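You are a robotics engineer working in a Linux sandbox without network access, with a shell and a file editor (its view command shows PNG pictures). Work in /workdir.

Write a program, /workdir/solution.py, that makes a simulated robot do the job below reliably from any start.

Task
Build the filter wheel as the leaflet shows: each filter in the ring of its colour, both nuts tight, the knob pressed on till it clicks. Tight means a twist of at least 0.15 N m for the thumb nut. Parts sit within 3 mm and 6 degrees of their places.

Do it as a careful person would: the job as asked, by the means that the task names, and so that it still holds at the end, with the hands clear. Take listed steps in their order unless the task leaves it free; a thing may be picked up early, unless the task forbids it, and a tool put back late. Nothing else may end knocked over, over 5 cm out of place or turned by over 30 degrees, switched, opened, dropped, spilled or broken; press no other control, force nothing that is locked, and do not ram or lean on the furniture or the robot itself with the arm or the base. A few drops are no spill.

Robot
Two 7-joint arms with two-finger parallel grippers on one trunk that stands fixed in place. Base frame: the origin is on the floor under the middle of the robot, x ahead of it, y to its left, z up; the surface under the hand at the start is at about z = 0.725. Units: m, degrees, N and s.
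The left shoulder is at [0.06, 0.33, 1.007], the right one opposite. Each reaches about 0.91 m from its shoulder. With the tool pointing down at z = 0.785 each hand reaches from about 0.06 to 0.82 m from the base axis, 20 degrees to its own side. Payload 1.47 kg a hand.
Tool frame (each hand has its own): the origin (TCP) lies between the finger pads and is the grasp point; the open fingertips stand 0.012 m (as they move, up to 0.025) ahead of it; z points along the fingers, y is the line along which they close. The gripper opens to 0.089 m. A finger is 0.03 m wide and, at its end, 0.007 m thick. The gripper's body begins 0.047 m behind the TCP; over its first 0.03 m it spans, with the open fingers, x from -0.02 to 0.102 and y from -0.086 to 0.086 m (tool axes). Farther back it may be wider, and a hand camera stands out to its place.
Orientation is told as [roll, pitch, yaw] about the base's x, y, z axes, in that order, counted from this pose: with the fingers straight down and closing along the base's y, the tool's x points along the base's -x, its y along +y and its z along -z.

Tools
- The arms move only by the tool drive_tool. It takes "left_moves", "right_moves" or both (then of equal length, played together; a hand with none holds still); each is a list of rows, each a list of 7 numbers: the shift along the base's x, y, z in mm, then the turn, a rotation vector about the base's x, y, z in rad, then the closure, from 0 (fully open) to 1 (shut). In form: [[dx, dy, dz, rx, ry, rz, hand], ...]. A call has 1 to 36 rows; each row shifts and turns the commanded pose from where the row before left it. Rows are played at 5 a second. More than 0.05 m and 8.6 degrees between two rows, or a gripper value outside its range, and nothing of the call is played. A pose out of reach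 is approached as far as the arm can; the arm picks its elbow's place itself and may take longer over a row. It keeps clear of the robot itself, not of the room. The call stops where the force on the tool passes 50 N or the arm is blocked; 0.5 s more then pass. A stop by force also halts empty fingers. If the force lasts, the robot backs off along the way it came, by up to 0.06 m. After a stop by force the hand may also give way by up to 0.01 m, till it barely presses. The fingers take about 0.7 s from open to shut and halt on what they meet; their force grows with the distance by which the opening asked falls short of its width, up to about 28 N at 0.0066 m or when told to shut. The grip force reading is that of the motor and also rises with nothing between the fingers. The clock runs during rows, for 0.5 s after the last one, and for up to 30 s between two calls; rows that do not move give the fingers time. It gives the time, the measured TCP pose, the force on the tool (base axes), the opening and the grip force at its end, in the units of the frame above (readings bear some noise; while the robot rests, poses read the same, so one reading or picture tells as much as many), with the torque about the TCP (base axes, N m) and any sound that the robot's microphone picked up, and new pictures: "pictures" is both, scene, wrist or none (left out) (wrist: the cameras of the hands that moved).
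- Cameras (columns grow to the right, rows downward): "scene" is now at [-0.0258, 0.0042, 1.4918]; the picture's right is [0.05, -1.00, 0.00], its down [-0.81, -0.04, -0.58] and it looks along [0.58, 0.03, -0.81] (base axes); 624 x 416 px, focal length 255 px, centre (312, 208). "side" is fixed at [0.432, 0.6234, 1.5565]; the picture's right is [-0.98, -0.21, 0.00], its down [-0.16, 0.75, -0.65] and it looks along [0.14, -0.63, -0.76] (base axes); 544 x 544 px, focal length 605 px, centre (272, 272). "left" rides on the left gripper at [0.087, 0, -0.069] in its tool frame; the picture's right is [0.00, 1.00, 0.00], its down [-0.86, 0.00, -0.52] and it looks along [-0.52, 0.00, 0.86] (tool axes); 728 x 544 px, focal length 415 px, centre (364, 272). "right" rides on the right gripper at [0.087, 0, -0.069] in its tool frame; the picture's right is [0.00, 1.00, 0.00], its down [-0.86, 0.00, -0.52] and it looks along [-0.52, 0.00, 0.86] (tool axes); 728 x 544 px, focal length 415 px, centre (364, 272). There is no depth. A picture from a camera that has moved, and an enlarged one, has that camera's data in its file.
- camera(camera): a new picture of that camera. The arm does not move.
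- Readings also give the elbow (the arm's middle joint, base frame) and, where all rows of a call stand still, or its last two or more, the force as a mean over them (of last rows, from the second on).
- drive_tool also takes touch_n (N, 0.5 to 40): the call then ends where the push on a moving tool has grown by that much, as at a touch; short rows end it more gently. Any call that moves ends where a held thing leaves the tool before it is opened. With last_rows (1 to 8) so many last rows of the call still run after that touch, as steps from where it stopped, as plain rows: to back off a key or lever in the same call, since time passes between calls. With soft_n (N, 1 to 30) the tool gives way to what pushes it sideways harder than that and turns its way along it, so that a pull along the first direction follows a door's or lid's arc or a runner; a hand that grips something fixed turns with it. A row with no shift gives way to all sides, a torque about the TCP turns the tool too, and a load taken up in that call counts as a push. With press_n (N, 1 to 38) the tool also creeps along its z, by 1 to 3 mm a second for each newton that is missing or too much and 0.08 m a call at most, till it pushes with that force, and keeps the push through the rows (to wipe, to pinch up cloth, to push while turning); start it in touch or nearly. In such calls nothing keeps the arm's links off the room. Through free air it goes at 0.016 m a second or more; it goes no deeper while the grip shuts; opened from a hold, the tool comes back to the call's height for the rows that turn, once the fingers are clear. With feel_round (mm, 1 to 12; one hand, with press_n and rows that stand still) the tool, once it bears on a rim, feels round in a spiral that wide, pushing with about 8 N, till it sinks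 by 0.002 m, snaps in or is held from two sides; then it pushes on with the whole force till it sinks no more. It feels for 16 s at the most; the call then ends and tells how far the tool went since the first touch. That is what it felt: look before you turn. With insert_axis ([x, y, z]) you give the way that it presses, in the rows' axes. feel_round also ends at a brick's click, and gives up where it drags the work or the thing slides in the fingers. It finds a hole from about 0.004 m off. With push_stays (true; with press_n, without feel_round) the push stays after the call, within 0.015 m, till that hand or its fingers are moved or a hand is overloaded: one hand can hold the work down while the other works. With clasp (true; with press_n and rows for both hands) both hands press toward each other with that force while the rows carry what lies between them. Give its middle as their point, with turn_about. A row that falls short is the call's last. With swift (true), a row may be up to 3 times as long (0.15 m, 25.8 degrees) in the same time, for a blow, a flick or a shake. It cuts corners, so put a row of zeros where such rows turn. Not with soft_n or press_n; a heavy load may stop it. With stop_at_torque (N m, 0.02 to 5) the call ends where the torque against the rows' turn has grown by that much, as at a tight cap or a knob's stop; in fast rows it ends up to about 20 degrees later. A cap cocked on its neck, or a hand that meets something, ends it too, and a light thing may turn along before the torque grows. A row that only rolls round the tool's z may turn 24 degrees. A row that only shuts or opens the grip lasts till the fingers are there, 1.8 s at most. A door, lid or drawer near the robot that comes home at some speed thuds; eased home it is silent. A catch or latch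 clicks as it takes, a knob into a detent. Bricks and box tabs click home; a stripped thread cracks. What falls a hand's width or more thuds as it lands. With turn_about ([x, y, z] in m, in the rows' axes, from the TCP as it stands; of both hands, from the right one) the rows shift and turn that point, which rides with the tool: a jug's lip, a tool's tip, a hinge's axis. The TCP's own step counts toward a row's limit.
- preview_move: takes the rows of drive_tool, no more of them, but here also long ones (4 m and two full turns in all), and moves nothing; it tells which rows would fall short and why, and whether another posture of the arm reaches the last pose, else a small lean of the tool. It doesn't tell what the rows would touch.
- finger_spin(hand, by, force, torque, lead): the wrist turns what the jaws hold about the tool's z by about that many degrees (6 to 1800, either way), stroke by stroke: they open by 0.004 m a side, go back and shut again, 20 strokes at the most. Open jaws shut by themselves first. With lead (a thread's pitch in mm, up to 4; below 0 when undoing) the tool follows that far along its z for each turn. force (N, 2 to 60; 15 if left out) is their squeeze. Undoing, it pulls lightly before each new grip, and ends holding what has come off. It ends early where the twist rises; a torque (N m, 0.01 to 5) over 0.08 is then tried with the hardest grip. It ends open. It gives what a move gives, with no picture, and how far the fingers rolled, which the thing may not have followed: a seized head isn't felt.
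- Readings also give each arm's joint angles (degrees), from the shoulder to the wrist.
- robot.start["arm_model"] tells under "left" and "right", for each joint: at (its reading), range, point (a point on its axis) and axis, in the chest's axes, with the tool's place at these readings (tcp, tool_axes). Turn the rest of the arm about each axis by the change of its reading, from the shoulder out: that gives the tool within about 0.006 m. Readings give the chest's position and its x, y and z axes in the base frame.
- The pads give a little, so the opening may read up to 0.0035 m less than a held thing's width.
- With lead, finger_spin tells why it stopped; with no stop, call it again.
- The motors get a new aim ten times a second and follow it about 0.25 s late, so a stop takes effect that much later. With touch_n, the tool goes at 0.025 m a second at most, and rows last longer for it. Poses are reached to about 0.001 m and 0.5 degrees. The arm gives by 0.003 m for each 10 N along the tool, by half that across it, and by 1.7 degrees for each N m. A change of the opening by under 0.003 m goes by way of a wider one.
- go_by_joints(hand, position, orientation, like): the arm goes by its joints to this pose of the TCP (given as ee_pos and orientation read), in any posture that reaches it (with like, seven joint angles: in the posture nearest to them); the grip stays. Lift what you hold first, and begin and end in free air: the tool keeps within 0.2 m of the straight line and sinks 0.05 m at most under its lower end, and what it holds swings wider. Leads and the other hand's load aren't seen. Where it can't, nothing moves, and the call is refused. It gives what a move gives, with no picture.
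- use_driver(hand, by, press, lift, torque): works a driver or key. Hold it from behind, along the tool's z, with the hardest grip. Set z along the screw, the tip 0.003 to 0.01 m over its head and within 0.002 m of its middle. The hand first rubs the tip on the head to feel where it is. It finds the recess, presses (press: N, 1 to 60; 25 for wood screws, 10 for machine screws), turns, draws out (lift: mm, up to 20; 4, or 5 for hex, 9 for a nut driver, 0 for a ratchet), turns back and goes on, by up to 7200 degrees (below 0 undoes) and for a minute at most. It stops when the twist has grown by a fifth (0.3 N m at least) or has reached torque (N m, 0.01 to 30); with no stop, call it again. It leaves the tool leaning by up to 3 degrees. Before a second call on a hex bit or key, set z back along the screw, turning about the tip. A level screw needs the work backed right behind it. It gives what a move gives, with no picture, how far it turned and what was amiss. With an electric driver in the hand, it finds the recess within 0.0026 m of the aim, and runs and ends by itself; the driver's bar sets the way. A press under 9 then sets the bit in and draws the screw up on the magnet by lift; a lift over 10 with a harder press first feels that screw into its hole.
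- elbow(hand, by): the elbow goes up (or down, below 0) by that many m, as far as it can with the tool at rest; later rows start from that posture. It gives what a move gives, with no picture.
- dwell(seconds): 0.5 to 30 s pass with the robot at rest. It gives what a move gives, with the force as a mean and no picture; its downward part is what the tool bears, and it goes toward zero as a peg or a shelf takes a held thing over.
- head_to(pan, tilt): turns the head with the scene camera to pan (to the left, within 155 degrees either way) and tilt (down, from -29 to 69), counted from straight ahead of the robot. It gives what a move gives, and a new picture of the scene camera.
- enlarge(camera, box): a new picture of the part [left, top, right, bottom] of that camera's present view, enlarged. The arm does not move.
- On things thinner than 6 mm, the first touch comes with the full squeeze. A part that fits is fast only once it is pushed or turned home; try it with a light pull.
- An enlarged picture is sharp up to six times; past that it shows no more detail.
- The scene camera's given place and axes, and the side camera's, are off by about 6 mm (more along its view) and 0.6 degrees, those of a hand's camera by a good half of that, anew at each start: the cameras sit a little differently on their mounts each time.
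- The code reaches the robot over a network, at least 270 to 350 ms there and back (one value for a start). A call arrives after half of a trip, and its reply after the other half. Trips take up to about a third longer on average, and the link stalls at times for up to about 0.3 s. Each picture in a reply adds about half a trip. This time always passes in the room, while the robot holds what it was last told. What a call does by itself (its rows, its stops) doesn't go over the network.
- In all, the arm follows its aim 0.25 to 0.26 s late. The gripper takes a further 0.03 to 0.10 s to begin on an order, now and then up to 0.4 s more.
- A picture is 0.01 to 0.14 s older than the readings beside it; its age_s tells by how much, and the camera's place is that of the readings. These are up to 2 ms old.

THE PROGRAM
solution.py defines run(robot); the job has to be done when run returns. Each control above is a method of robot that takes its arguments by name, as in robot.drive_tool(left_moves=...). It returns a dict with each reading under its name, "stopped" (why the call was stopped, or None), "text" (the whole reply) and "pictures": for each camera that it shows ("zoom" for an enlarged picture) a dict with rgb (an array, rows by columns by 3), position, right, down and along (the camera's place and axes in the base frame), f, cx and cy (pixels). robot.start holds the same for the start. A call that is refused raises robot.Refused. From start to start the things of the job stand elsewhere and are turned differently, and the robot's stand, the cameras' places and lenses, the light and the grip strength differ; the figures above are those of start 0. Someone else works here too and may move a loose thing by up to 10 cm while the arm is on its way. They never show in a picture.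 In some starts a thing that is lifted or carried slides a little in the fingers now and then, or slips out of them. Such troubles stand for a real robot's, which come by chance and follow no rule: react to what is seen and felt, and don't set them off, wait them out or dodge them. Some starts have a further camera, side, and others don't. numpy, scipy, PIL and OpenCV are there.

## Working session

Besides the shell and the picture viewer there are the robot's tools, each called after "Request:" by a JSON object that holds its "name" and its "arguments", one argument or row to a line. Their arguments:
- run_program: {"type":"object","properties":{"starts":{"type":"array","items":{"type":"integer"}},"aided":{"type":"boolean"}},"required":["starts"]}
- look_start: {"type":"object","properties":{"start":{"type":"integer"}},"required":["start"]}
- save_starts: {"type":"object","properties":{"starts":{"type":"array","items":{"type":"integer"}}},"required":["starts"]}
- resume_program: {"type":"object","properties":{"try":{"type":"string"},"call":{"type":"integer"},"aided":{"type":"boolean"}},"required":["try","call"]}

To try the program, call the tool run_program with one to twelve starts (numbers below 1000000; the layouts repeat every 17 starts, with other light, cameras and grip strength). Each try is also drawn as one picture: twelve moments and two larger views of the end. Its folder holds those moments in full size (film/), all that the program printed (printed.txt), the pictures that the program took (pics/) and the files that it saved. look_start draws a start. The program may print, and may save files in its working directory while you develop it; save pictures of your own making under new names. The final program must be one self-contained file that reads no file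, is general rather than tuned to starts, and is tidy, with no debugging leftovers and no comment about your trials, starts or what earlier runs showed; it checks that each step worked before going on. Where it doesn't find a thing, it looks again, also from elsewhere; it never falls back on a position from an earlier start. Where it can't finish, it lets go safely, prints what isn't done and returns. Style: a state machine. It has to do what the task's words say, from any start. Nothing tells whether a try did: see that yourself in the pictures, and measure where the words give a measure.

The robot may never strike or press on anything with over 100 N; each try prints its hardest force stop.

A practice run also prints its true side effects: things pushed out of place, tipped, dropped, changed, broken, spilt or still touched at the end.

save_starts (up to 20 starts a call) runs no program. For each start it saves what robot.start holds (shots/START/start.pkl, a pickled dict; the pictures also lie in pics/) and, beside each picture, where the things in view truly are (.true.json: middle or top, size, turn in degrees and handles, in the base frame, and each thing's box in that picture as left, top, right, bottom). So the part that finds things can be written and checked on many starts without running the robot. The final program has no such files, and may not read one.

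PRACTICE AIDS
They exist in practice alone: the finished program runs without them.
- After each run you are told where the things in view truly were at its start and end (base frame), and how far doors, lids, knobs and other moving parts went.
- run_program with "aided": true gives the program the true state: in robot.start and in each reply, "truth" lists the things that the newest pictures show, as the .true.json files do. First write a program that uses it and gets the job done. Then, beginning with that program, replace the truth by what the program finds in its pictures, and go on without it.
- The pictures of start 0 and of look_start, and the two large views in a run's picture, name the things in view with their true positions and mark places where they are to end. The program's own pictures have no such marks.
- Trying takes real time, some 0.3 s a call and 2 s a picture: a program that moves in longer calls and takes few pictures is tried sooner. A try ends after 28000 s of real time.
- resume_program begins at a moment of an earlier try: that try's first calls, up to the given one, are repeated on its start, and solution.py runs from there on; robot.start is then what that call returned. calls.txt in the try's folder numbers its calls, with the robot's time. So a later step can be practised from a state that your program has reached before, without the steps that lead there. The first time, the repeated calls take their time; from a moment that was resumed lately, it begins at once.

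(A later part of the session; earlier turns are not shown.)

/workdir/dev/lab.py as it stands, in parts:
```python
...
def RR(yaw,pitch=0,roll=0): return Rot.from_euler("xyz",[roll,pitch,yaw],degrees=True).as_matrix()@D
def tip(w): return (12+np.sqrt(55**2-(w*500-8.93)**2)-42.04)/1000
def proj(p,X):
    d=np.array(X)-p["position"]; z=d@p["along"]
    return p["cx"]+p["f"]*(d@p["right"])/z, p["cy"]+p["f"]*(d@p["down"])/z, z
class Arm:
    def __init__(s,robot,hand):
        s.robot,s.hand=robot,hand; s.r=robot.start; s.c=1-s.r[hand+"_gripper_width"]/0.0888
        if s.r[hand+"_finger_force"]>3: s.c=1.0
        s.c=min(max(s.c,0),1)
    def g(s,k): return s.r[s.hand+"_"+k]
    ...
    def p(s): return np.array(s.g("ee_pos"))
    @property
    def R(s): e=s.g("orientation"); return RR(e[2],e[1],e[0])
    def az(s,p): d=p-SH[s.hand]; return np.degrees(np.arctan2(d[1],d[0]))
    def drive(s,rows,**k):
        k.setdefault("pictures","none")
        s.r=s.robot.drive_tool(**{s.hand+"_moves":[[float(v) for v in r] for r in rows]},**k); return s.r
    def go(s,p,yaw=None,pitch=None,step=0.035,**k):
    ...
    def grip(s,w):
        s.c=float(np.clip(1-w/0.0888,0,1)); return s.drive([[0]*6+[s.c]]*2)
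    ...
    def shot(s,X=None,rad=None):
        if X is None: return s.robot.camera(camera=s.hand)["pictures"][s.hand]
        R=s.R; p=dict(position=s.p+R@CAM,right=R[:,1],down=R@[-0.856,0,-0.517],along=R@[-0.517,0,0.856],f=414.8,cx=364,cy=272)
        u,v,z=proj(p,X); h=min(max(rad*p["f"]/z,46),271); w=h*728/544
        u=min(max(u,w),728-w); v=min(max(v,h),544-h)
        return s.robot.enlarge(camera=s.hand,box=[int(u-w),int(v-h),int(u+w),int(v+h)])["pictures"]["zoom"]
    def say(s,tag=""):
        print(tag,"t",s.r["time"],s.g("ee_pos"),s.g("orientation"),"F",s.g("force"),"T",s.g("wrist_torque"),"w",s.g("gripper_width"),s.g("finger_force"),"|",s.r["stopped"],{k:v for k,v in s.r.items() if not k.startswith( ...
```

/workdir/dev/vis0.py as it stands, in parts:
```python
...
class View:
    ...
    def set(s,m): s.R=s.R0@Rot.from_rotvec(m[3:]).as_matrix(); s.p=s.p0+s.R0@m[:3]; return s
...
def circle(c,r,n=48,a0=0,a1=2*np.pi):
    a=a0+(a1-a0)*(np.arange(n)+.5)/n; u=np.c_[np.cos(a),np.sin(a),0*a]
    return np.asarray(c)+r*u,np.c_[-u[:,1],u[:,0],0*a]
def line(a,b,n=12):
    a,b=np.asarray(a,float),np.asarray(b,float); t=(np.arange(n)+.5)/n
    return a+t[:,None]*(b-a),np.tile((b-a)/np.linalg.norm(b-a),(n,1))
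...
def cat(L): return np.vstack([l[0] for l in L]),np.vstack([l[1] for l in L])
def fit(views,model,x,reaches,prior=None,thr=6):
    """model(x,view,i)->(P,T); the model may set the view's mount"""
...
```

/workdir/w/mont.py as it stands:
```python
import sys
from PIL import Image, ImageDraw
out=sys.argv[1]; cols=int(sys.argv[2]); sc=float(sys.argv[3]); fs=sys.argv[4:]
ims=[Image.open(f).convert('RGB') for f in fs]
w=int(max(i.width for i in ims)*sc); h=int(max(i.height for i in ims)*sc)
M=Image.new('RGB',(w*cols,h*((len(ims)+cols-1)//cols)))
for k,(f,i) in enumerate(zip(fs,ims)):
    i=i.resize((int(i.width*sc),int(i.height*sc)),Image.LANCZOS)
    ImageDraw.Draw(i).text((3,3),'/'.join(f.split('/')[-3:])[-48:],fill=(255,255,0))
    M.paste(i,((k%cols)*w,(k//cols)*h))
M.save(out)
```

Request:
{"name": "run_program", "arguments": {
  "starts": [0],
  "aided": true
}}

```text
start 0: the program ran to its end; ended at 47 s after 47 calls; force stops 0; side effects: none; picture: runs/008_start0/film.png
truly, at the start (base frame, m): spacer bush middle [0.641, -0.104, 0.731], turned -22.0 degrees; filter disc middle [0.403, 0.187, 0.738], turned -68.0 degrees; purple filter middle [0.686, 0.095, 0.734], turned 12.0 degrees; blue filter middle [0.407, -0.24, 0.734], turned -103.0 degrees; teal filter middle [0.509, -0.131, 0.734], turned -119.0 degrees; green filter middle [0.428, -0.129, 0.734], turned 56.0 degrees; yellow filter middle [0.583, -0.187, 0.734], turned -14.0 degrees; orange filter middle [0.717, 0.138, 0.734], turned -175.0 degrees; red filter middle [0.576, -0.123, 0.734], turned 174.0 degrees; white filter middle [0.653, -0.255, 0.734], turned 13.0 degrees; bridge bar middle [0.644, 0.256, 0.73], turned -93.0 degrees; thumb nut middle [0.407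, -0.04, 0.733], turned 84.0 degrees; thumb nut middle [0.47, 0.032, 0.733], turned 134.0 degrees; wheel knob middle [0.72, -0.008, 0.735], turned -97.0 degrees; clamp washer middle [0.505, -0.425, 0.729], turned -90.0 degrees; rotor thumb nut middle [0.58, -0.42, 0.733], turned 90.0 degrees
truly, at the end (base frame, m): spacer bush middle [0.641, -0.104, 0.731], turned -22.0 degrees; filter disc middle [0.403, 0.187, 0.738], turned -68.0 degrees; purple filter middle [0.686, 0.095, 0.734], turned 12.0 degrees; blue filter middle [0.407, -0.24, 0.734], turned -103.0 degrees; teal filter middle [0.509, -0.131, 0.734], turned -119.0 degrees; green filter middle [0.428, -0.129, 0.734], turned 56.0 degrees; yellow filter middle [0.583, -0.187, 0.734], turned -14.0 degrees; orange filter middle [0.717, 0.138, 0.734], turned -175.0 degrees; red filter middle [0.576, -0.123, 0.734], turned 174.0 degrees; white filter middle [0.653, -0.255, 0.734], turned 13.0 degrees; bridge bar middle [0.644, 0.256, 0.73], turned -93.0 degrees; thumb nut middle [0.407, -0.04, 0.733], turned 84.0 degrees; thumb nut middle [0.47, 0.032, 0.733], turned 134.0 degrees; wheel knob middle [0.72, -0.008, 0.735], turned -97.0 degrees; filter wheel leaflet middle [0.87, 0.017, 0.858], turned -91.0 degrees; clamp washer middle [0.505, -0.425, 0.729], turned -90.0 degrees
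0 [0. 0. 0.] cam err [-0.1  0.1  0. ] ee err [0.  0.2 0.1] [-0.1  0.   0.1] 9.0
1 [0. 0. 0.] cam err [-0.1  0.   0.1] ee err [0.  0.3 0.1]  10.9
2 [0. 0. 0.] cam err [-0.1  0.   0.1] ee err [0.  0.2 0.1]  12.4
3 [0. 0. 0.] cam err [-0.1  0.   0.1] ee err [0.  0.2 0.1] [-0.1  0.   0.1] 14.1
4 [ 0.08 -0.08  0.38] cam err [ 0.22 -0.02 -0.28] ee err [ 0.52  0.28 -0.28]  15.9
5 [ 0.06 -0.32  0.22] cam err [ 0.36 -1.    0.8 ] ee err [ 0.36 -0.7  -0.5 ]  17.4
6 [ 0.78  0.57 -0.42] cam err [-0.42 -1.27  0.12] ee err [-0.42 -1.17 -0.28] [-0.42 -1.27  0.02] 19.1
7 [-0.76 -0.37  0.02] cam err [ 0.34 -0.89  0.2 ] ee err [ 0.44 -0.79 -0.1 ]  20.8
8 [-1.4  -0.13 -0.75] cam err [-0.37 -0.66  0.74] ee err [-0.37 -0.76  1.04]  22.4
9 [-0.44 -0.33 -0.19] cam err [ 0.07 -1.24  0.53] ee err [ 0.17 -1.34  0.43] [-0.03 -1.44  0.13] 24.4
10 [ 0.25  0.63 -0.08] cam err [-0.07 -0.66  0.51] ee err [ 0.13 -0.56  0.71]  26.2
11 [ 0.82 -0.4   0.21] cam err [-0.09 -1.26 -0.1 ] ee err [-1.09 -1.36  0.4 ]  27.7
12 [  0   0 -12] cam err [-0.79 -1.46  0.7 ] ee err [-0.49 -1.46  0.8 ] [-0.69 -1.56  0.7 ] 29.4
13 [ 0  0 12] cam err [ 0.01 -1.16  0.1 ] ee err [ 0.71 -0.86 -0.  ]  31.3
14 [  0   0 -12] cam err [-0.89 -1.76  0.4 ] ee err [ 0.51 -1.76  0.8 ]  33.0
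15 [ 0  0 12] cam err [-0.69 -1.66 -0.4 ] ee err [-0.69 -1.46 -0.5 ] [-0.79 -1.56 -0.5 ] 34.6
16 [  0   0 -12] cam err [-0.89 -1.66  0.5 ] ee err [-0.59 -1.66  0.6 ]  36.4
17 [ 0  0 12] cam err [-0.89 -1.96 -0.  ] ee err [-0.89 -1.36 -0.4 ]  38.0
18 [  0   0 -12] cam err [-0.59 -2.26  0.4 ] ee err [-0.19 -1.96  0.1 ] [-0.49 -2.26  0.2 ] 39.9
19 [ 0  0 12] cam err [-0.79 -1.36 -0.3 ] ee err [-0.69 -1.26 -0.5 ]  41.9
20 [  0   0 -12] cam err [-0.09 -0.46 -0.3 ] ee err [ 0.11 -0.26 -0.6 ]  43.9
21 [ 0  0 12] cam err [-0.89 -1.66 -0.7 ] ee err [-0.59 -1.46 -0.6 ] [-1.09 -1.56 -0.5 ] 45.8
68.1194999217987
```

```bash
cd /workdir; cat > dev/exp1.py <<'EOF'
from lab import *
np.set_printoptions(precision=2,suppress=True,linewidth=150)
B=np.array([0.58455,0.0203]); T=0.725; S={}
def pick(A,xy,w,h,yaw,pitch=0):
    t=tip(w); o=RR(yaw,pitch)[:,2]
    G=np.array([*xy,T+h])-t*o
    A.c=1-(w+0.016)/0.0888
    A.go(A.p*[1,1,0]+[0,0,0.87]); A.go([*G[:2],0.87],yaw,pitch); A.go(G+[0,0,0.02],yaw,pitch); A.go(G,yaw,pitch)
    A.grip(0); A.say("grip"); A.go(A.p*[1,1,0]+[0,0,0.87],yaw,pitch)
def hover(A,xy,z,w,h,yaw,name,pitch=0):
    G=np.array([*xy,z+h])-tip(w)*RR(yaw,pitch)[:,2]
    A.go([*G[:2],0.87],yaw,pitch); A.go(G,yaw,pitch);A.go(G,yaw,pitch)
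    S[name]=(A.shot(A.p+A.R[:,2]*0.022,0.035),dict(p=A.p,o=A.g("orientation"))); pickle.dump(S,open("S.pkl","wb"))
def down(A,zhome,w,h,n=4):
    zt=zhome+h+tip(w); d=A.p[2]-zt+0.002; k=int(d/0.004)+1
    A.drive([[0,0,-d/k*1000,0,0,0,A.c]]*k,touch_n=n); e=(A.p[2]-zt)*1000; A.say(f"down {e:.1f}")
    return e
def feel(A,zhome,w,h,r=3,n=10):
    zt=zhome+h+tip(w); p=A.p
    A.drive([[0]*6+[A.c]]*3,press_n=n,feel_round=r); A.say(f"feel {(A.p[2]-zt)*1000:.1f} {(A.p-p)*1000}")
    return (A.p[2]-zt)*1000
def put(A,zhome,w,h):
    if down(A,zhome,w,h)>1.2:
        feel(A,zhome,w,h); down(A,zhome,w,h)
    A.grip(w+0.005); A.go(A.p*[1,1,0]+[0,0,0.87])
def ring(k): a=np.pi-k*np.pi/4; return B+0.045*np.array([np.cos(a),np.sin(a)])
EOF
cat > solution.py <<'EOF'
import sys,time; sys.path.insert(0,"/workdir/dev")
from exp1 import *
def run(robot):
    t0=time.time()
    L,R=Arm(robot,"left"),Arm(robot,"right")
    R.go([0.28,-0.48,1.05],-60,0); L.r=R.r
    pick(L,[0.64066,-0.10414],0.025,0.004,60); hover(L,B,0.808,0.025,0.004,90,"bush"); put(L,0.737,0.025,0.004)
    pick(L,[0.4025,0.18725],0.028,0.012,90); hover(L,B,0.808,0.028,0.012,90-22.475,"disc"); put(L,0.749,0.028,0.012)
    for n,xy,k,yaw in (("blue",[0.407,-0.24],6,180+90),("green",[0.4274,-0.1288],4,90),("teal",[0.509,-0.131],5,45),("purple",[0.686,0.095],7,135)):
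        pick(L,xy,0.024,0.010,120); hover(L,ring(k),0.772,0.024,0.010,yaw,n); put(L,0.750,0.024,0.010)
    print(time.time()-t0)
EOF
```

```text
(no output)
```

Request:
{"name": "run_program", "arguments": {
  "starts": [0],
  "aided": true
}}

```text
start 0: the program ran to its end; ended at 191 s after 85 calls; force stops 0; side effects: none; picture: runs/009_start0/film.png
truly, at the start (base frame, m): spacer bush middle [0.641, -0.104, 0.731], turned -22.0 degrees; filter disc middle [0.403, 0.187, 0.738], turned -68.0 degrees; purple filter middle [0.686, 0.095, 0.734], turned 12.0 degrees; blue filter middle [0.407, -0.24, 0.734], turned -103.0 degrees; teal filter middle [0.509, -0.131, 0.734], turned -119.0 degrees; green filter middle [0.428, -0.129, 0.734], turned 56.0 degrees; yellow filter middle [0.583, -0.187, 0.734], turned -14.0 degrees; orange filter middle [0.717, 0.138, 0.734], turned -175.0 degrees; red filter middle [0.576, -0.123, 0.734], turned 174.0 degrees; white filter middle [0.653, -0.255, 0.734], turned 13.0 degrees; bridge bar middle [0.644, 0.256, 0.73], turned -93.0 degrees; thumb nut middle [0.407, -0.04, 0.733], turned 84.0 degrees; thumb nut middle [0.47, 0.032, 0.733], turned 134.0 degrees; wheel knob middle [0.72, -0.008, 0.735], turned -97.0 degrees; clamp washer middle [0.505, -0.425, 0.729], turned -90.0 degrees; rotor thumb nut middle [0.58, -0.42, 0.733], turned 90.0 degrees
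truly, at the end (base frame, m): spacer bush middle [0.586, 0.02, 0.743], turned 15.0 degrees; filter disc middle [0.585, 0.021, 0.762], turned -85.0 degrees; purple filter middle [0.556, -0.014, 0.759], turned 29.0 degrees; blue filter middle [0.589, -0.024, 0.759], turned 53.0 degrees; teal filter middle [0.619, -0.008, 0.759], turned 173.0 degrees; green filter middle [0.406, -0.08, 0.734], turned 52.0 degrees; yellow filter middle [0.583, -0.187, 0.734], turned -14.0 degrees; orange filter middle [0.717, 0.138, 0.734], turned -175.0 degrees; red filter middle [0.576, -0.123, 0.734], turned 174.0 degrees; white filter middle [0.653, -0.255, 0.734], turned 13.0 degrees; bridge bar middle [0.644, 0.256, 0.73], turned -93.0 degrees; thumb nut middle [0.407, -0.04, 0.733], turned 84.0 degrees; thumb nut middle [0.47, 0.032, 0.733], turned 134.0 degrees; wheel knob middle [0.72, -0.008, 0.735], turned -97.0 degrees; filter wheel leaflet middle [0.87, 0.017, 0.858], turned -91.0 degrees; clamp washer middle [0.505, -0.425, 0.729], turned -90.0 degrees
-0.01, 0.02, 0.0] w 0.0244 28.4 | None {}
down 3.2 t 94.3 [0.5852, -0.0253, 0.7881] [0.0, 0.1, -90.0] F [0.5, 1.2, 0.7] T [0.04, 0.0, -0.01] w 0.0244 27.7 | stopped in row 6 (left hand): the force on the tool changed by as much as was asked; the commanded pose now lies on the row's line, as far along as the tool got {'stopped in row 6 (left hand)': "the force on the tool changed by as much as was asked; the commanded pose now lies on the row's line, as far along as the tool got"}
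feel -2.6 [-0.8  0.4 -5.8] t 98.5 [0.5844, -0.0249, 0.7823] [0.3, 0.1, -90.1] F [-0.5, -0.3, 2.4] T [-0.01, 0.01, -0.01] w 0.0244 28.4 | stopped in row 3 (left hand): it sank and bears again, or is held from two sides; the commanded pose is now the measured one {'the left tool went since the first touch': [-0.0015, 0.0004, -0.0051], 'stopped in row 3 (left hand)': 'it sank and bears again, or is held from two sides; the commanded pose is now the measured one'}
down -2.6 t 99.6 [0.5845, -0.0249, 0.7823] [0.3, 0.1, -90.1] F [0.8, 0.3, 1.2] T [0.01, 0.02, 0.03] w 0.0244 28.0 | None {}
grip t 113.6 [0.4262, -0.1284, 0.7585] [0.0, -0.1, 120.0] F [0.0, 0.0, -0.6] T [-0.02, 0.0, 0.02] w 0.0001 22.7 | None {}
down -1.4 t 124.4 [0.6305, 0.0208, 0.7835] [0.0, -0.3, 89.8] F [-0.2, 0.0, 0.2] T [-0.01, 0.04, -0.01] w 0.0001 22.4 | None {}
grip t 137.5 [0.5091, -0.1303, 0.7596] [0.1, 0.2, 120.0] F [-0.8, 0.2, 2.2] T [0.02, 0.02, 0.03] w 0.0237 28.2 | None {}
down -0.3 t 147.6 [0.6162, -0.0112, 0.7846] [0.1, 0.3, 45.1] F [0.2, -0.1, 0.1] T [-0.01, 0.0, -0.03] w 0.0237 28.1 | None {}
grip t 159.5 [0.6868, 0.0947, 0.7619] [-0.1, 0.1, 120.4] F [-0.3, -0.5, 2.3] T [-0.02, 0.04, 0.01] w 0.0241 27.7 | None {}
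down 1.2 t 168.8 [0.5535, -0.0108, 0.7861] [-0.1, -0.1, 135.1] F [-0.2, -0.2, 1.2] T [0.01, 0.01, 0.01] w 0.0241 28.1 | stopped in row 7 (left hand): the force on the tool changed by as much as was asked; the commanded pose now lies on the row's line, as far along as the tool got {'stopped in row 7 (left hand)': "the force on the tool changed by as much as was asked; the commanded pose now lies on the row's line, as far along as the tool got"}
feel 0.6 [ 1.1 -2.4 -0.6] t 186.2 [0.5546, -0.0132, 0.7855] [-0.4, 0.1, 135.9] F [-1.7, 3.8, 9.1] T [0.2, 0.03, 0.04] w 0.0241 28.2 | None {'the left tool went since the first touch': [0.0007, -0.0018, -0.0002]}
down 0.8 t 187.3 [0.5552, -0.0141, 0.7857] [-0.5, 0.1, 136.0] F [-1.9, 3.9, 11.3] T [0.21, -0.04, 0.05] w 0.0241 28.0 | None {}
224.95308232307434
```

```bash
cd /workdir; cut -c1-210 runs/009_start0/printed.txt | head -8; cat runs/009_start0/calls.txt | sed -n 1,30p | tr '\n' ';'; python3 - <<'EOF'
import pickle,cv2
S=pickle.load(open('runs/009_start0/S.pkl','rb'))
for k,v in S.items(): cv2.imwrite(f'w/h_{k}.png',v[0]['rgb'][...,::-1])
EOF
cd w; python3 mont.py m.png 3 0.65 h_bush.png h_disc.png h_blue.png h_green.png h_teal.png h_purple.png
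```

```text
grip t 11.4 [0.6397, -0.1034, 0.7521] [0.2, -0.1, 60.3] F [0.0, -0.1, 0.7] T [0.0, -0.05, 0.02] w 0.0248 27.7 | None {}
down -0.5 t 24.8 [0.5856, 0.0201, 0.7653] [0.3, 0.2, 90.2] F [-1.0, 2.8, -0.8] T [0.06, 0.03, 0.0] w 0.0248 27.8 | stopped in row 18 (left hand): the force on the tool changed by as much as was asked; the comma
grip t 35.6 [0.4023, 0.1866, 0.7629] [0.0, 0.4, 90.3] F [0.1, -0.1, 0.7] T [0.02, 0.07, 0.01] w 0.0274 28.3 | None {}
down 52.1 t 44.4 [0.5845, 0.0204, 0.8378] [-0.5, 0.4, 67.5] F [1.6, -2.9, -1.5] T [-0.11, -0.06, 0.0] w 0.0274 27.3 | stopped in row 3 (left hand): the force on the tool changed by as much as was asked; the com
feel 0.4 [  0.7  -0.6 -51.7] t 66.9 [0.5852, 0.0198, 0.7861] [0.5, -0.3, 67.4] F [-2.5, -5.9, 7.6] T [-0.13, -0.06, 0.02] w 0.0274 28.2 | None {'the left tool went since the first touch': [0.0005, -0.0002, -0.0
down 0.4 t 68.0 [0.5852, 0.0199, 0.7861] [0.5, -0.3, 68.1] F [-3.9, -3.2, 11.0] T [-0.08, 0.11, -0.01] w 0.0274 28.2 | None {}
grip t 82.5 [0.4071, -0.2393, 0.7587] [0.3, 0.4, 120.0] F [0.5, 0.5, 0.1] T [-0.01, 0.02, 0.0] w 0.0244 28.4 | None {}
down 3.2 t 94.3 [0.5852, -0.0253, 0.7881] [0.0, 0.1, -90.0] F [0.5, 1.2, 0.7] T [0.04, 0.0, -0.01] w 0.0244 27.7 | stopped in row 6 (left hand): the force on the tool changed by as much as was asked; the comman
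1 2.6 s drive_tool;2 4.4 s drive_tool;3 7.4 s drive_tool;4 8.9 s drive_tool;5 10.0 s drive_tool;6 11.4 s drive_tool;7 12.9 s drive_tool;8 15.8 s drive_tool;9 17.6 s drive_tool;10 19.4 s drive_tool;11 19.8 s enlarge;12 24.8 s drive_tool;13 26.3 s drive_tool;14 27.9 s drive_tool;15 29.0 s drive_tool;16 31.5 s drive_tool;17 33.0 s drive_tool;18 34.1 s drive_tool;19 35.6 s drive_tool;20 37.3 s drive_tool;21 39.9 s drive_tool;22 41.0 s drive_tool;23 42.3 s drive_tool;24 42.6 s enlarge;25 44.4 s drive_tool;26 66.9 s drive_tool;27 68.0 s drive_tool;28 70.2 s drive_tool;29 71.7 s drive_tool;30 73.4 s drive_tool;
```

View /workdir/w/m.png

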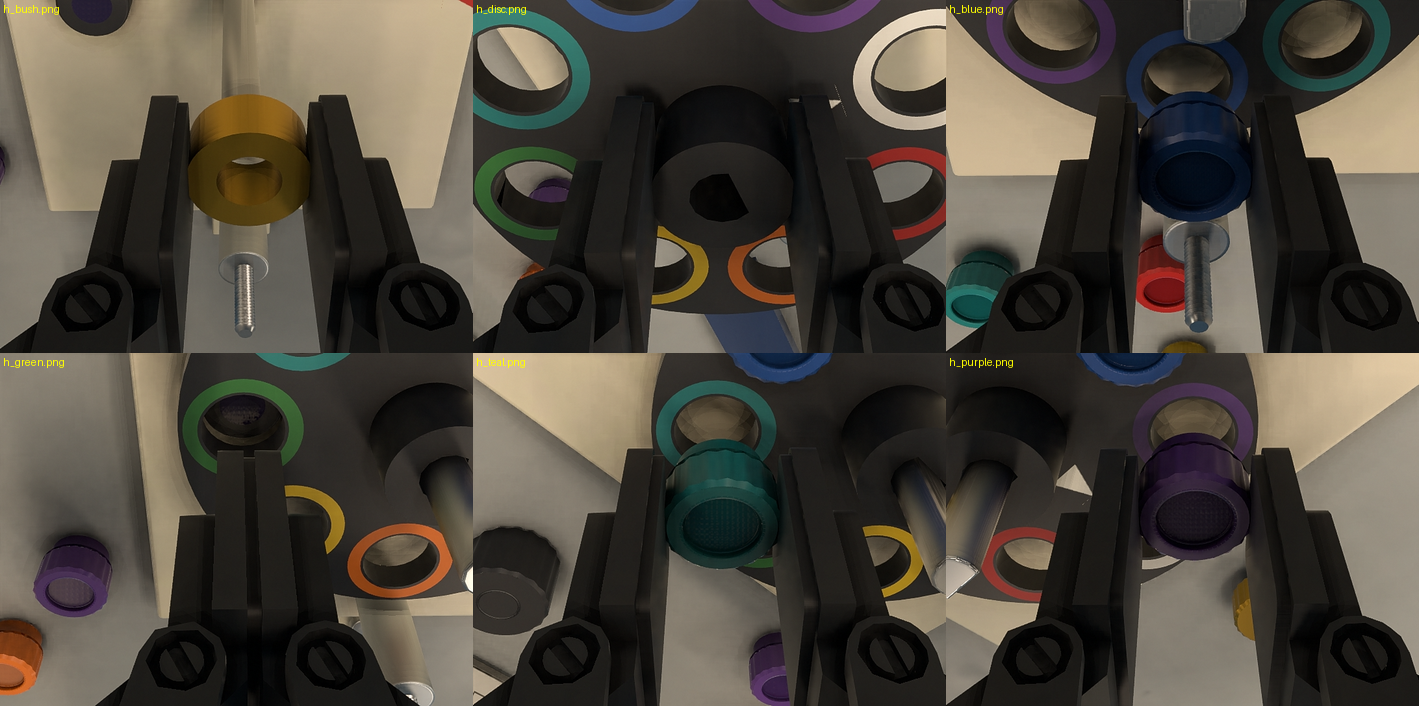

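```bash
cd /workdir; python3 - <<'EOF'
import re
s=open('dev/lab.py').read()
s=s.replace('''"|",s.r["stopped"],{k:v for k,v in s.r.items() if not k.startswith(("left_","right_","chest","head","left j","right j"))''','''"|",(s.r["stopped"] or "")[8:110],{k:v for k,v in s.r.items() if not k.startswith(("stopped","left_","right_","chest","head","left j","right j"))''')
open('dev/lab.py','w').write(s)
EOF
cat > solution.py <<'EOF'
import sys,time; sys.path.insert(0,"/workdir/dev")
from exp1 import *
def run(robot):
    t0=time.time()
    L=Arm(robot,"left")
    pick(L,[0.64357,0.25596],0.032,0.003,176.64); hover(L,B,0.807,0.032,0.003,180,"bar"); put(L,0.779,0.032,0.003)
    for k,(xy,post) in enumerate((([0.4693,0.0321],B+[0,0.076]),([0.407,-0.04],B-[0,0.076]))):
        pick(L,xy,0.026,0.007,150); hover(L,post,0.805,0.026,0.007,150,f"nut{k}")
        down(L,0.789,0.026,0.007,3)
        if k==1: feel(L,0.789,0.026,0.007,2,6)
        for j in range(3):
            L.r=robot.finger_spin(hand="left",by=1800,lead=1.0,torque=0.25); L.say("spin")
            if "twist" in str(L.r["stopped"]): break
        L.c=1-L.g("gripper_width")/0.0888
        L.go(L.p*[1,1,0]+[0,0,0.87])
    pick(L,[0.71934,-0.0075],0.032,0.007,180); hover(L,B,0.807,0.032,0.007,180,"knob")
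    down(L,0.790,0.032,0.007,4); down(L,0.790,0.032,0.007,15); down(L,0.790,0.032,0.007,15)
    L.grip(0.04); L.go(L.p*[1,1,0]+[0,0,0.87])
    print(time.time()-t0)
EOF
```

```text
(no output)
```

Request:
{"name": "resume_program", "arguments": {
  "try": "runs/009_start0",
  "call": 85,
  "aided": true
}}

```text
start 0: the program ran to its end; ended at 589 s after 60 calls; force stops 1, the hardest at 50 N; side effects: none; picture: runs/010_start0/film.png
truly, at the start (base frame, m): spacer bush middle [0.641, -0.104, 0.731], turned -22.0 degrees; filter disc middle [0.403, 0.187, 0.738], turned -68.0 degrees; purple filter middle [0.686, 0.095, 0.734], turned 12.0 degrees; blue filter middle [0.407, -0.24, 0.734], turned -103.0 degrees; teal filter middle [0.509, -0.131, 0.734], turned -119.0 degrees; green filter middle [0.428, -0.129, 0.734], turned 56.0 degrees; yellow filter middle [0.583, -0.187, 0.734], turned -14.0 degrees; orange filter middle [0.717, 0.138, 0.734], turned -175.0 degrees; red filter middle [0.576, -0.123, 0.734], turned 174.0 degrees; white filter middle [0.653, -0.255, 0.734], turned 13.0 degrees; bridge bar middle [0.644, 0.256, 0.73], turned -93.0 degrees; thumb nut middle [0.407, -0.04, 0.733], turned 84.0 degrees; thumb nut middle [0.47, 0.032, 0.733], turned 134.0 degrees; wheel knob middle [0.72, -0.008, 0.735], turned -97.0 degrees; clamp washer middle [0.505, -0.425, 0.729], turned -90.0 degrees; rotor thumb nut middle [0.58, -0.42, 0.733], turned 90.0 degrees
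truly, at the end (base frame, m): spacer bush middle [0.586, 0.02, 0.743], turned 13.0 degrees; filter disc middle [0.585, 0.02, 0.762], turned -90.0 degrees; purple filter middle [0.687, 0.095, 0.734], turned 12.0 degrees; blue filter middle [0.59, -0.032, 0.766], turned 48.0 degrees; teal filter middle [0.516, -0.128, 0.734], turned -117.0 degrees; green filter middle [0.44, -0.125, 0.734], turned 61.0 degrees; yellow filter middle [0.583, -0.187, 0.734], turned -14.0 degrees; orange filter middle [0.717, 0.138, 0.734], turned -175.0 degrees; red filter middle [0.576, -0.123, 0.734], turned 174.0 degrees; white filter middle [0.653, -0.255, 0.734], turned 13.0 degrees; bridge bar middle [0.647, 0.272, 0.73], turned -93.0 degrees; thumb nut middle [0.585, -0.056, 0.797], turned 81.0 degrees; thumb nut middle [0.585, 0.096, 0.797], turned 135.0 degrees; wheel knob middle [0.72, -0.008, 0.735], turned -97.0 degrees; filter wheel leaflet middle [0.87, 0.017, 0.858], turned -91.0 degrees; clamp washer middle [0.505, -0.425, 0.729], turned -90.0 degrees
.0, 'strokes': 7}
spin t 356.2 [0.5852, 0.0961, 0.8237] [0.4, -0.1, -30.9] F [0.4, -0.2, 0.1] T [0.02, 0.04, 0.0] w 0.0388 0.1 |  {'stops so far': '1, the hardest at 50 N', 'fingers rolled': 900.0, 'strokes': 6}
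spin t 388.4 [0.585, 0.0963, 0.8233] [-0.5, -0.2, 131.5] F [-0.4, 0.4, 0.2] T [0.01, 0.03, 0.0] w 0.0392 0.0 | t at the wrist rose to the torque asked for {'stops so far': '1, the hardest at 50 N', 'fingers rolled': 183.0, 'strokes': 4}
grip t 397.2 [0.4057, -0.0388, 0.755] [0.4, 0.2, 149.9] F [-0.5, 0.5, -0.5] T [-0.02, 0.0, 0.02] w 0.0256 27.5 |  {'stops so far': '1, the hardest at 50 N'}
down 4.2 t 407.1 [0.5846, -0.0556, 0.825] [0.0, -0.1, 150.0] F [1.0, 0.2, 0.7] T [0.01, 0.02, 0.03] w 0.0248 27.8 | in row 5 (left hand): the force on the tool changed by as much as was asked; the commanded pose now li {'stops so far': '1, the hardest at 50 N'}
feel 3.8 [ 0.2  0.  -0.4] t 420.3 [0.5848, -0.0556, 0.8246] [0.2, -0.2, 149.8] F [0.4, 0.2, 0.5] T [0.0, 0.0, 0.02] w 0.0248 27.9 | in row 3 (left hand): it sank and bears again, or is held from two sides; the commanded pose is now th {'the left tool went since the first touch': [0.0002, 0.0, -0.0003], 'stops so far': '1, the hardest at 50 N'}
spin t 483.6 [0.5855, -0.0557, 0.822] [-0.4, 0.1, -30.6] F [0.0, -0.4, 0.6] T [-0.03, -0.01, -0.02] w 0.0381 0.1 |  {'stops so far': '1, the hardest at 50 N', 'fingers rolled': 1080.0, 'strokes': 7}
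spin t 562.6 [0.5859, -0.0558, 0.8185] [0.5, 0.1, 8.2] F [-0.8, 0.8, -0.1] T [-0.01, 0.01, 0.0] w 0.0381 0.1 | t at the wrist rose to the torque asked for {'stops so far': '1, the hardest at 50 N', 'fingers rolled': 1052.0, 'strokes': 8}
grip t 574.8 [0.6982, -0.0107, 0.8199] [-0.2, 0.4, 156.7] F [-0.1, -0.5, -1.1] T [0.0, 0.01, 0.0] w 0.0 22.1 |  {'stops so far': '1, the hardest at 50 N'}
down 6.0 t 583.0 [0.5854, 0.0195, 0.8275] [0.2, 0.1, 180.0] F [-0.2, 0.0, 0.8] T [-0.02, 0.0, 0.02] w 0.0 23.1 | in row 5 (left hand): the force on the tool changed by as much as was asked; the commanded pose now li {'stops so far': '1, the hardest at 50 N'}
down 5.9 t 584.2 [0.5857, 0.0193, 0.8274] [0.3, 0.3, -180.0] F [-3.9, 2.5, 10.6] T [0.07, 0.1, 0.01] w 0.0 22.9 |  {'stops so far': '1, the hardest at 50 N'}
down 6.0 t 585.8 [0.5857, 0.0193, 0.8275] [0.3, 0.4, -180.0] F [0.1, 1.6, 0.9] T [0.03, 0.02, 0.01] w 0.0 22.5 | in row 2 (left hand): the force on the tool changed by as much as was asked; the commanded pose now li {'stops so far': '1, the hardest at 50 N'}
463.0254077911377
```

```bash
cd /workdir; cut -c1-330 runs/010_start0/printed.txt | head -9;  sed -n 84,150p runs/010_start0/calls.txt| tr '\n' ';' | cut -c1-900
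```

```text
grip t 189.8 [0.6424, 0.2563, 0.7593] [0.0, 0.0, 176.6] F [0.7, 0.5, 2.0] T [-0.02, -0.03, 0.0] w 0.0 21.8 |  {'stops so far': '1, the hardest at 50 N'}
down 20.9 t 198.2 [0.5842, 0.0202, 0.8274] [0.0, 0.0, 179.8] F [-0.5, 0.1, 0.8] T [0.0, 0.01, 0.0] w 0.0 22.5 | in row 5 (left hand): the force on the tool changed by as much as was asked; the commanded pose now li {'stops so far': '1, the hardest at 50 N'}
feel 20.8 [-1.7 -5.  -0.1] t 215.7 [0.5825, 0.0152, 0.8273] [0.2, 0.7, 179.9] F [2.5, 1.2, 8.1] T [0.04, -0.07, -0.02] w 0.0 23.1 |  {'the left tool went since the first touch': [-0.0019, -0.0051, 0.0], 'stops so far': '1, the hardest at 50 N'}
down 20.9 t 217.0 [0.5822, 0.0152, 0.8274] [0.2, 0.7, 179.9] F [0.3, -0.1, 0.9] T [0.0, 0.01, -0.01] w 0.0 22.9 | in row 2 (left hand): the force on the tool changed by as much as was asked; the commanded pose now li {'stops so far': '1, the hardest at 50 N'}
grip t 227.2 [0.4689, 0.0314, 0.757] [-0.1, 0.2, 149.8] F [0.1, 0.2, -0.3] T [0.01, 0.01, 0.01] w 0.026 28.3 |  {'stops so far': '1, the hardest at 50 N'}
down 6.2 t 235.0 [0.5846, 0.0964, 0.827] [-0.2, -0.1, 150.3] F [0.3, 1.1, -1.0] T [0.04, -0.06, 0.03] w 0.026 27.9 | in row 5 (left hand): the force on the tool changed by as much as was asked; the commanded pose now li {'stops so far': '1, the hardest at 50 N'}
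spin t 296.2 [0.5848, 0.096, 0.8252] [0.6, 0.2, -30.5] F [0.1, 0.5, -0.4] T [-0.04, 0.02, -0.01] w 0.0388 0.0 |  {'stops so far': '1, the hardest at 50 N', 'fingers rolled': 1080.0, 'strokes': 7}
spin t 356.2 [0.5852, 0.0961, 0.8237] [0.4, -0.1, -30.9] F [0.4, -0.2, 0.1] T [0.02, 0.04, 0.0] w 0.0388 0.1 |  {'stops so far': '1, the hardest at 50 N', 'fingers rolled': 900.0, 'strokes': 6}
spin t 388.4 [0.585, 0.0963, 0.8233] [-0.5, -0.2, 131.5] F [-0.4, 0.4, 0.2] T [0.01, 0.03, 0.0] w 0.0392 0.0 | t at the wrist rose to the torque asked for {'stops so far': '1, the hardest at 50 N', 'fingers rolled': 183.0, 'strokes': 4}
84 180.1 s drive_tool;85 181.7 s drive_tool;86 182.7 s drive_tool;87 185.2 s drive_tool;88 186.6 s drive_tool;89 187.9 s drive_tool;90 189.8 s drive_tool;91 191.1 s drive_tool;92 193.6 s drive_tool;93 194.8 s drive_tool;94 195.8 s drive_tool;95 196.2 s enlarge;96 198.2 s drive_tool;97 215.7 s drive_tool;98 217.0 s drive_tool;99 218.6 s drive_tool;100 220.0 s drive_tool;101 221.1 s drive_tool;102 223.0 s drive_tool;103 224.5 s drive_tool;104 225.6 s drive_tool;105 227.2 s drive_tool;106 228.9 s drive_tool;107 230.6 s drive_tool;108 231.7 s drive_tool;109 232.7 s drive_tool;110 233.1 s enlarge;111 235.0 s drive_tool;112 296.2 s finger_spin;113 356.2 s finger_spin;114 388.4 s finger_spin;115 389.8 s drive_tool;116 390.8 s drive_tool;117 393.1 s drive_tool;118 394.5 s drive_tool;119 395.5 s drive_tool;120 397.2 s drive_tool;121 398.9 s drive_tool;122 400.9 s drive_tool;123 402.8 s drive_tool
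```

View /workdir/runs/010_start0/film.png

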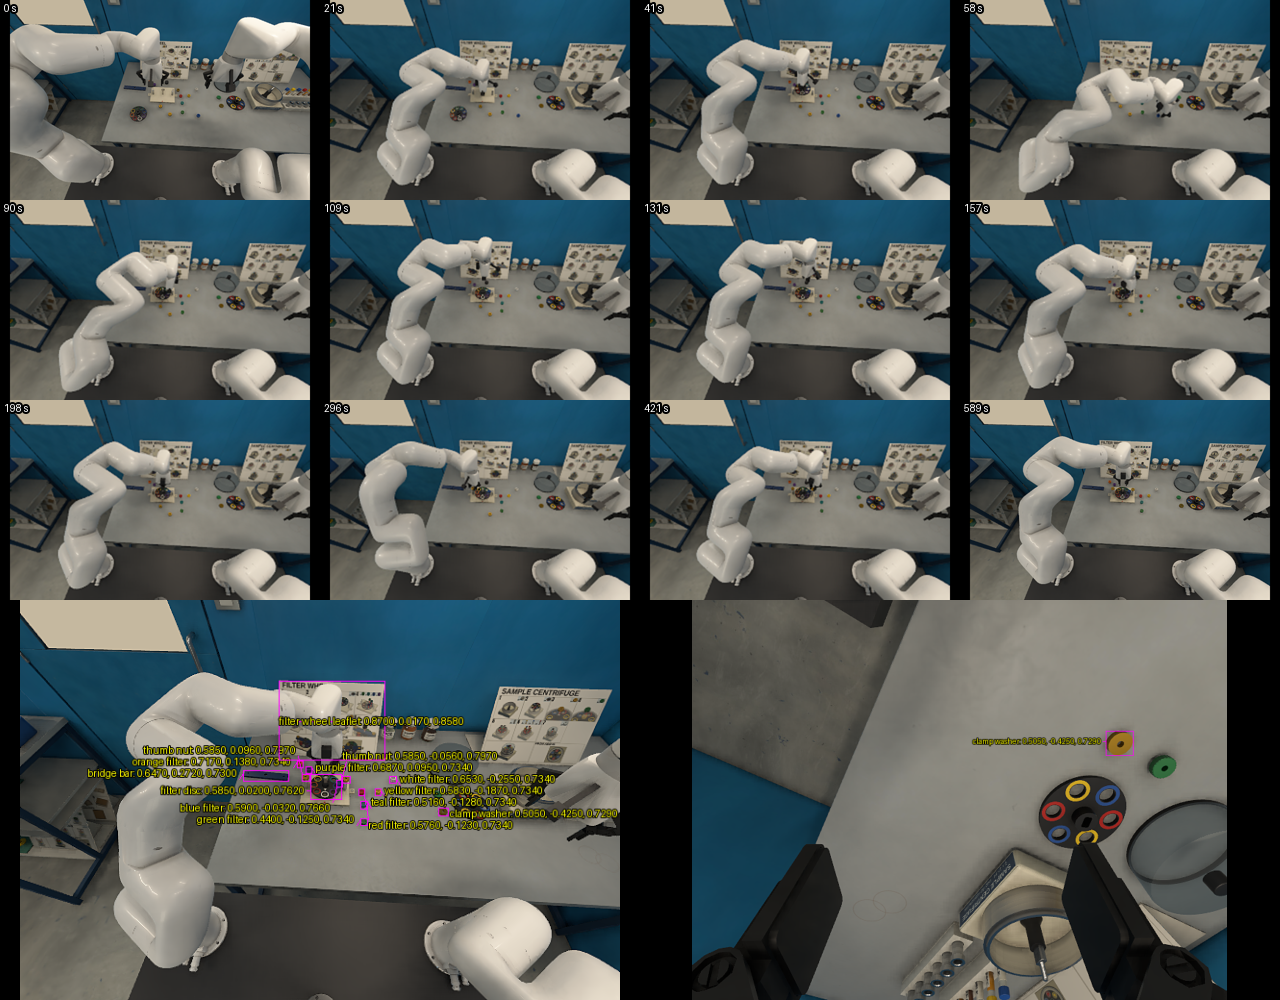

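```bash
cd /workdir; cat > w/cal2.py <<'EOF'
import sys,pickle,itertools,time; sys.path.insert(0,'dev')
from vis0 import *
np.set_printoptions(precision=2,suppress=True,linewidth=150)
S=pickle.load(open('runs/007_start0/S.pkl','rb')); m=np.load('w/mount0.npy'); print(m[:3]*1000,np.degrees(m[3:]))
V=[View(S[f'base{k}'][0]) for k in range(6)]
C=[np.array([a*.0744,b*.0944,-.0006]) for a,b in((1,1),(-1,1),(-1,-1),(1,-1))]
Tr=np.array([[-.0734,.00585,0.0001],[-.0734,-.00585,0.0001],[-.0626,0,0.0001]])
P,T=cat([line(C[k],C[(k+1)%4],30) for k in range(4)]+[line(Tr[k],Tr[(k+1)%3],6) for k in (1,2)]+[circle([.045,0,.008],.006,16)])
def model(x,v,i):
    v.set(x[4:]); R=Rot.from_rotvec([0,0,x[3]]).as_matrix(); return x[:3]+P@R.T,T@R.T
for ids in [(0,1,2,3,4,5),(0,1,4),(0,1,3,4),(1,2,3),(1,3,2,5),(0,1,5)]:
    t=time.time(); x,r=fit([V[i] for i in ids],model,[.5845,.0203,.737,0,*(m*0.8)],[0.002,0.001,0.0006]); print(ids,x[:4]*1000,(x[4:7]-m[:3])*1000,np.degrees(x[7:]-m[3:]),np.median(abs(r)).round(3),round(time.time()-t,1))
EOF
python3 w/cal2.py
cat > solution.py <<'EOF'
import sys,time; sys.path.insert(0,"/workdir/dev")
from lab import *
def run(robot):
    S={}
    L,R=Arm(robot,"left"),Arm(robot,"right")
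    def rec(n,r,c): S[n]=(r["pictures"][c],r.get("truth"))
    R.go([0.25,-0.50,1.05],-90,0); L.r=R.r; L.go([0.25,0.50,1.05],90,0); R.r=L.r
    r=robot.head_to(pan=0,tilt=52); rec("scene",r,"scene"); sc=r["pictures"]["scene"]
    for k,y in enumerate((0.25,-0.22)):
        u,v,z=proj(sc,[0.56,y,0.73]); w=0.42*sc["f"]/z; h=w/1.5
        rec(f"zoom{k}",robot.enlarge(camera="scene",box=[int(u-w),int(v-h),int(u+w),int(v+h)]),"zoom")
    for A,s in((L,1),(R,-1)):
        for k,(x,y) in enumerate(((0.52,0.30),(0.55,0.05),(0.36,0.15))):
            A.go([x,s*y,1.02],180,20); rec(f"{A.hand}{k}",robot.camera(camera=A.hand),A.hand)
        A.go([0.25,s*0.50,1.05],s*90,0); L.r=R.r=A.r
    pickle.dump(S,open("S.pkl","wb"))
EOF
```

```text
[-2.81  2.25 -4.29] [0.03 0.28 0.25]
(0, 1, 2, 3, 4, 5) [584.41  20.4  737.17   0.72] [-0.53 -0.5   0.28] [-0.13  0.07  0.04] 0.064 0.2
(0, 1, 4) [584.51  20.4  736.52  -1.11] [-0.3  -0.51  1.1 ] [-0.09  0.02  0.13] 0.042 0.1
(0, 1, 3, 4) [584.39  20.48 737.01   0.08] [-0.86 -0.6   0.62] [-0.14  0.11  0.07] 0.071 0.1
(1, 2, 3) [584.38  20.57 736.91  -6.59] [-0.33 -0.65  0.61] [-0.14 -0.08  0.42] 0.044 0.1
(1, 3, 2, 5) [584.39  20.54 737.31  -6.85] [ 0.17 -0.62  0.1 ] [-0.16 -0.17  0.42] 0.046 0.2
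(0, 1, 5) [584.56  20.55 737.02  -3.62] [ 0.29 -0.67  0.41] [-0.14 -0.12  0.25] 0.043 0.1
```

Request:
{"name": "run_program", "arguments": {
  "starts": [4,5,13],
  "aided": true
}}

```text
start 4: the program ran to its end; ended at 38 s after 19 calls; force stops 0; side effects: none; picture: runs/011_start4/film.png
truly, at the start (base frame, m): spacer bush middle [0.736, 0.089, 0.731], turned 149.0 degrees; filter disc middle [0.583, 0.434, 0.738], turned -4.0 degrees; purple filter middle [0.546, 0.023, 0.734], turned -167.0 degrees; blue filter middle [0.645, -0.08, 0.734], turned 139.0 degrees; teal filter middle [0.398, 0.153, 0.734], turned 126.0 degrees; green filter middle [0.533, -0.027, 0.734], turned -7.0 degrees; yellow filter middle [0.697, 0.167, 0.734], turned 82.0 degrees; orange filter middle [0.666, -0.019, 0.734], turned 134.0 degrees; red filter middle [0.561, -0.158, 0.734], turned 21.0 degrees; white filter middle [0.372, -0.05, 0.734], turned 38.0 degrees; bridge bar middle [0.719, 0.396, 0.73], turned -112.0 degrees; thumb nut middle [0.414, 0.346, 0.733], turned 129.0 degrees; thumb nut middle [0.705, 0.037, 0.733], turned 65.0 degrees; wheel knob middle [0.681, -0.223, 0.735], turned -69.0 degrees; clamp washer middle [0.505, -0.275, 0.729], turned -90.0 degrees; rotor thumb nut middle [0.58, -0.27, 0.733], turned 90.0 degrees
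truly, at the end (base frame, m): spacer bush middle [0.736, 0.089, 0.731], turned 149.0 degrees; filter disc middle [0.583, 0.434, 0.738], turned -4.0 degrees; purple filter middle [0.546, 0.023, 0.734], turned -167.0 degrees; blue filter middle [0.645, -0.08, 0.734], turned 139.0 degrees; teal filter middle [0.398, 0.153, 0.734], turned 126.0 degrees; green filter middle [0.533, -0.027, 0.734], turned -7.0 degrees; yellow filter middle [0.697, 0.167, 0.734], turned 82.0 degrees; orange filter middle [0.666, -0.019, 0.734], turned 134.0 degrees; red filter middle [0.561, -0.158, 0.734], turned 21.0 degrees; white filter middle [0.372, -0.05, 0.734], turned 38.0 degrees; bridge bar middle [0.719, 0.396, 0.73], turned -112.0 degrees; thumb nut middle [0.414, 0.346, 0.733], turned 129.0 degrees; thumb nut middle [0.705, 0.037, 0.733], turned 65.0 degrees; wheel knob middle [0.681, -0.223, 0.735], turned -69.0 degrees; rotor middle [0.54, -0.39, 0.738], turned -70.0 degrees

start 5: the program ran to its end; ended at 37 s after 19 calls; force stops 0; side effects: none; picture: runs/011_start5/film.png
truly, at the start (base frame, m): spacer bush middle [0.577, 0.095, 0.731], turned 132.0 degrees; filter disc middle [0.601, 0.211, 0.738], turned -70.0 degrees; purple filter middle [0.725, -0.399, 0.734], turned 107.0 degrees; blue filter middle [0.383, -0.334, 0.734], turned -6.0 degrees; teal filter middle [0.63, -0.353, 0.734], turned -90.0 degrees; green filter middle [0.719, -0.166, 0.734], turned 1.0 degrees; yellow filter middle [0.547, -0.31, 0.734], turned -52.0 degrees; orange filter middle [0.795, 0.166, 0.734], turned 162.0 degrees; red filter middle [0.64, -0.296, 0.734], turned 61.0 degrees; white filter middle [0.808, -0.295, 0.734], turned 69.0 degrees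; bridge bar middle [0.735, 0.17, 0.73], turned -90.0 degrees; thumb nut middle [0.456, 0.19, 0.733], turned -117.0 degrees; thumb nut middle [0.5, 0.031, 0.733], turned -161.0 degrees; wheel knob middle [0.523, -0.141, 0.735], turned 48.0 degrees
truly, at the end (base frame, m): spacer bush middle [0.577, 0.095, 0.731], turned 132.0 degrees; filter disc middle [0.601, 0.211, 0.738], turned -70.0 degrees; purple filter middle [0.725, -0.399, 0.734], turned 107.0 degrees; blue filter middle [0.383, -0.334, 0.734], turned -6.0 degrees; teal filter middle [0.63, -0.353, 0.734], turned -90.0 degrees; green filter middle [0.719, -0.166, 0.734], turned 1.0 degrees; yellow filter middle [0.547, -0.31, 0.734], turned -52.0 degrees; orange filter middle [0.795, 0.166, 0.734], turned 162.0 degrees; red filter middle [0.64, -0.296, 0.734], turned 61.0 degrees; white filter middle [0.808, -0.295, 0.734], turned 69.0 degrees; bridge bar middle [0.735, 0.17, 0.73], turned -90.0 degrees; thumb nut middle [0.456, 0.19, 0.733], turned -117.0 degrees; thumb nut middle [0.5, 0.031, 0.733], turned -161.0 degrees; wheel knob middle [0.523, -0.141, 0.735], turned 48.0 degrees; clamp washer middle [0.555, -0.475, 0.729], turned -90.0 degrees

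start 13: the program ran to its end; ended at 35 s after 19 calls; force stops 0; side effects: none; picture: runs/011_start13/film.png
truly, at the start (base frame, m): spacer bush middle [0.825, 0.365, 0.731], turned -81.0 degrees; filter disc middle [0.504, 0.348, 0.738], turned 173.0 degrees; purple filter middle [0.736, 0.068, 0.734], turned -135.0 degrees; blue filter middle [0.569, -0.259, 0.734], turned 38.0 degrees; teal filter middle [0.77, -0.095, 0.734], turned 88.0 degrees; green filter middle [0.515, 0.115, 0.734], turned -133.0 degrees; yellow filter middle [0.638, -0.154, 0.734], turned -55.0 degrees; orange filter middle [0.755, -0.199, 0.734], turned 101.0 degrees; red filter middle [0.794, 0.064, 0.734], turned -171.0 degrees; white filter middle [0.424, -0.016, 0.734], turned -4.0 degrees; bridge bar middle [0.758, 0.322, 0.73], turned 86.0 degrees; thumb nut middle [0.652, 0.235, 0.733], turned 179.0 degrees; thumb nut middle [0.572, -0.085, 0.733], turned 34.0 degrees; wheel knob middle [0.507, 0.02, 0.735], turned -76.0 degrees; clamp washer middle [0.555, -0.375, 0.729], turned -90.0 degrees; rotor thumb nut middle [0.63, -0.37, 0.733], turned 90.0 degrees
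truly, at the end (base frame, m): spacer bush middle [0.825, 0.365, 0.731], turned -81.0 degrees; filter disc middle [0.504, 0.348, 0.738], turned 173.0 degrees; purple filter middle [0.736, 0.068, 0.734], turned -135.0 degrees; blue filter middle [0.569, -0.259, 0.734], turned 38.0 degrees; teal filter middle [0.77, -0.095, 0.734], turned 88.0 degrees; green filter middle [0.515, 0.115, 0.734], turned -133.0 degrees; yellow filter middle [0.638, -0.154, 0.734], turned -55.0 degrees; orange filter middle [0.755, -0.199, 0.734], turned 101.0 degrees; red filter middle [0.794, 0.064, 0.734], turned -171.0 degrees; white filter middle [0.424, -0.016, 0.734], turned -4.0 degrees; bridge bar middle [0.758, 0.322, 0.73], turned 86.0 degrees; thumb nut middle [0.652, 0.235, 0.733], turned 179.0 degrees; thumb nut middle [0.572, -0.085, 0.733], turned 34.0 degrees; wheel knob middle [0.507, 0.02, 0.735], turned -76.0 degrees
```

```bash
cd /workdir; python3 - <<'EOF'
import pickle,cv2
for s in (4,5,13):
    S=pickle.load(open(f'runs/011_start{s}/S.pkl','rb'))
    for k,v in S.items():
        cv2.imwrite(f'w/v{s}_{k}.png',v[0]['rgb'][...,::-1])
    print({t['name']:(t['centre'],t['size'],t['yaw']) for v in S.values() for t in (v[1] or []) if isinstance(t,dict) and not any(w in t['name'] for w in('filter','nut','knob','bush','bar'))or 'leaflet' in str(t)})
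EOF
cd w; python3 mont.py m.png 3 0.72 v4_zoom0.png v4_zoom1.png v4_left0.png v4_left1.png v4_right0.png v4_right1.png v5_zoom1.png v5_right0.png v13_left0.png
```

```text
{'rotor': ([0.54, -0.39, 0.738], [0.132, 0.132, 0.026], -70.0), 'filter wheel leaflet': ([0.88, 0.164, 0.858], [0.42, 0.193, 0.265], -90.0), 'clamp washer': ([0.505, -0.275, 0.729], [0.032, 0.03, 0.009], -90.0)}
{'clamp washer': ([0.555, -0.475, 0.729], [0.032, 0.03, 0.009], -90.0), 'filter wheel leaflet': ([0.924, -0.03, 0.858], [0.42, 0.193, 0.265], -90.0)}
{'filter wheel leaflet': ([0.922, 0.069, 0.858], [0.42, 0.193, 0.265], -91.0), 'clamp washer': ([0.555, -0.375, 0.729], [0.032, 0.03, 0.009], -90.0)}
```

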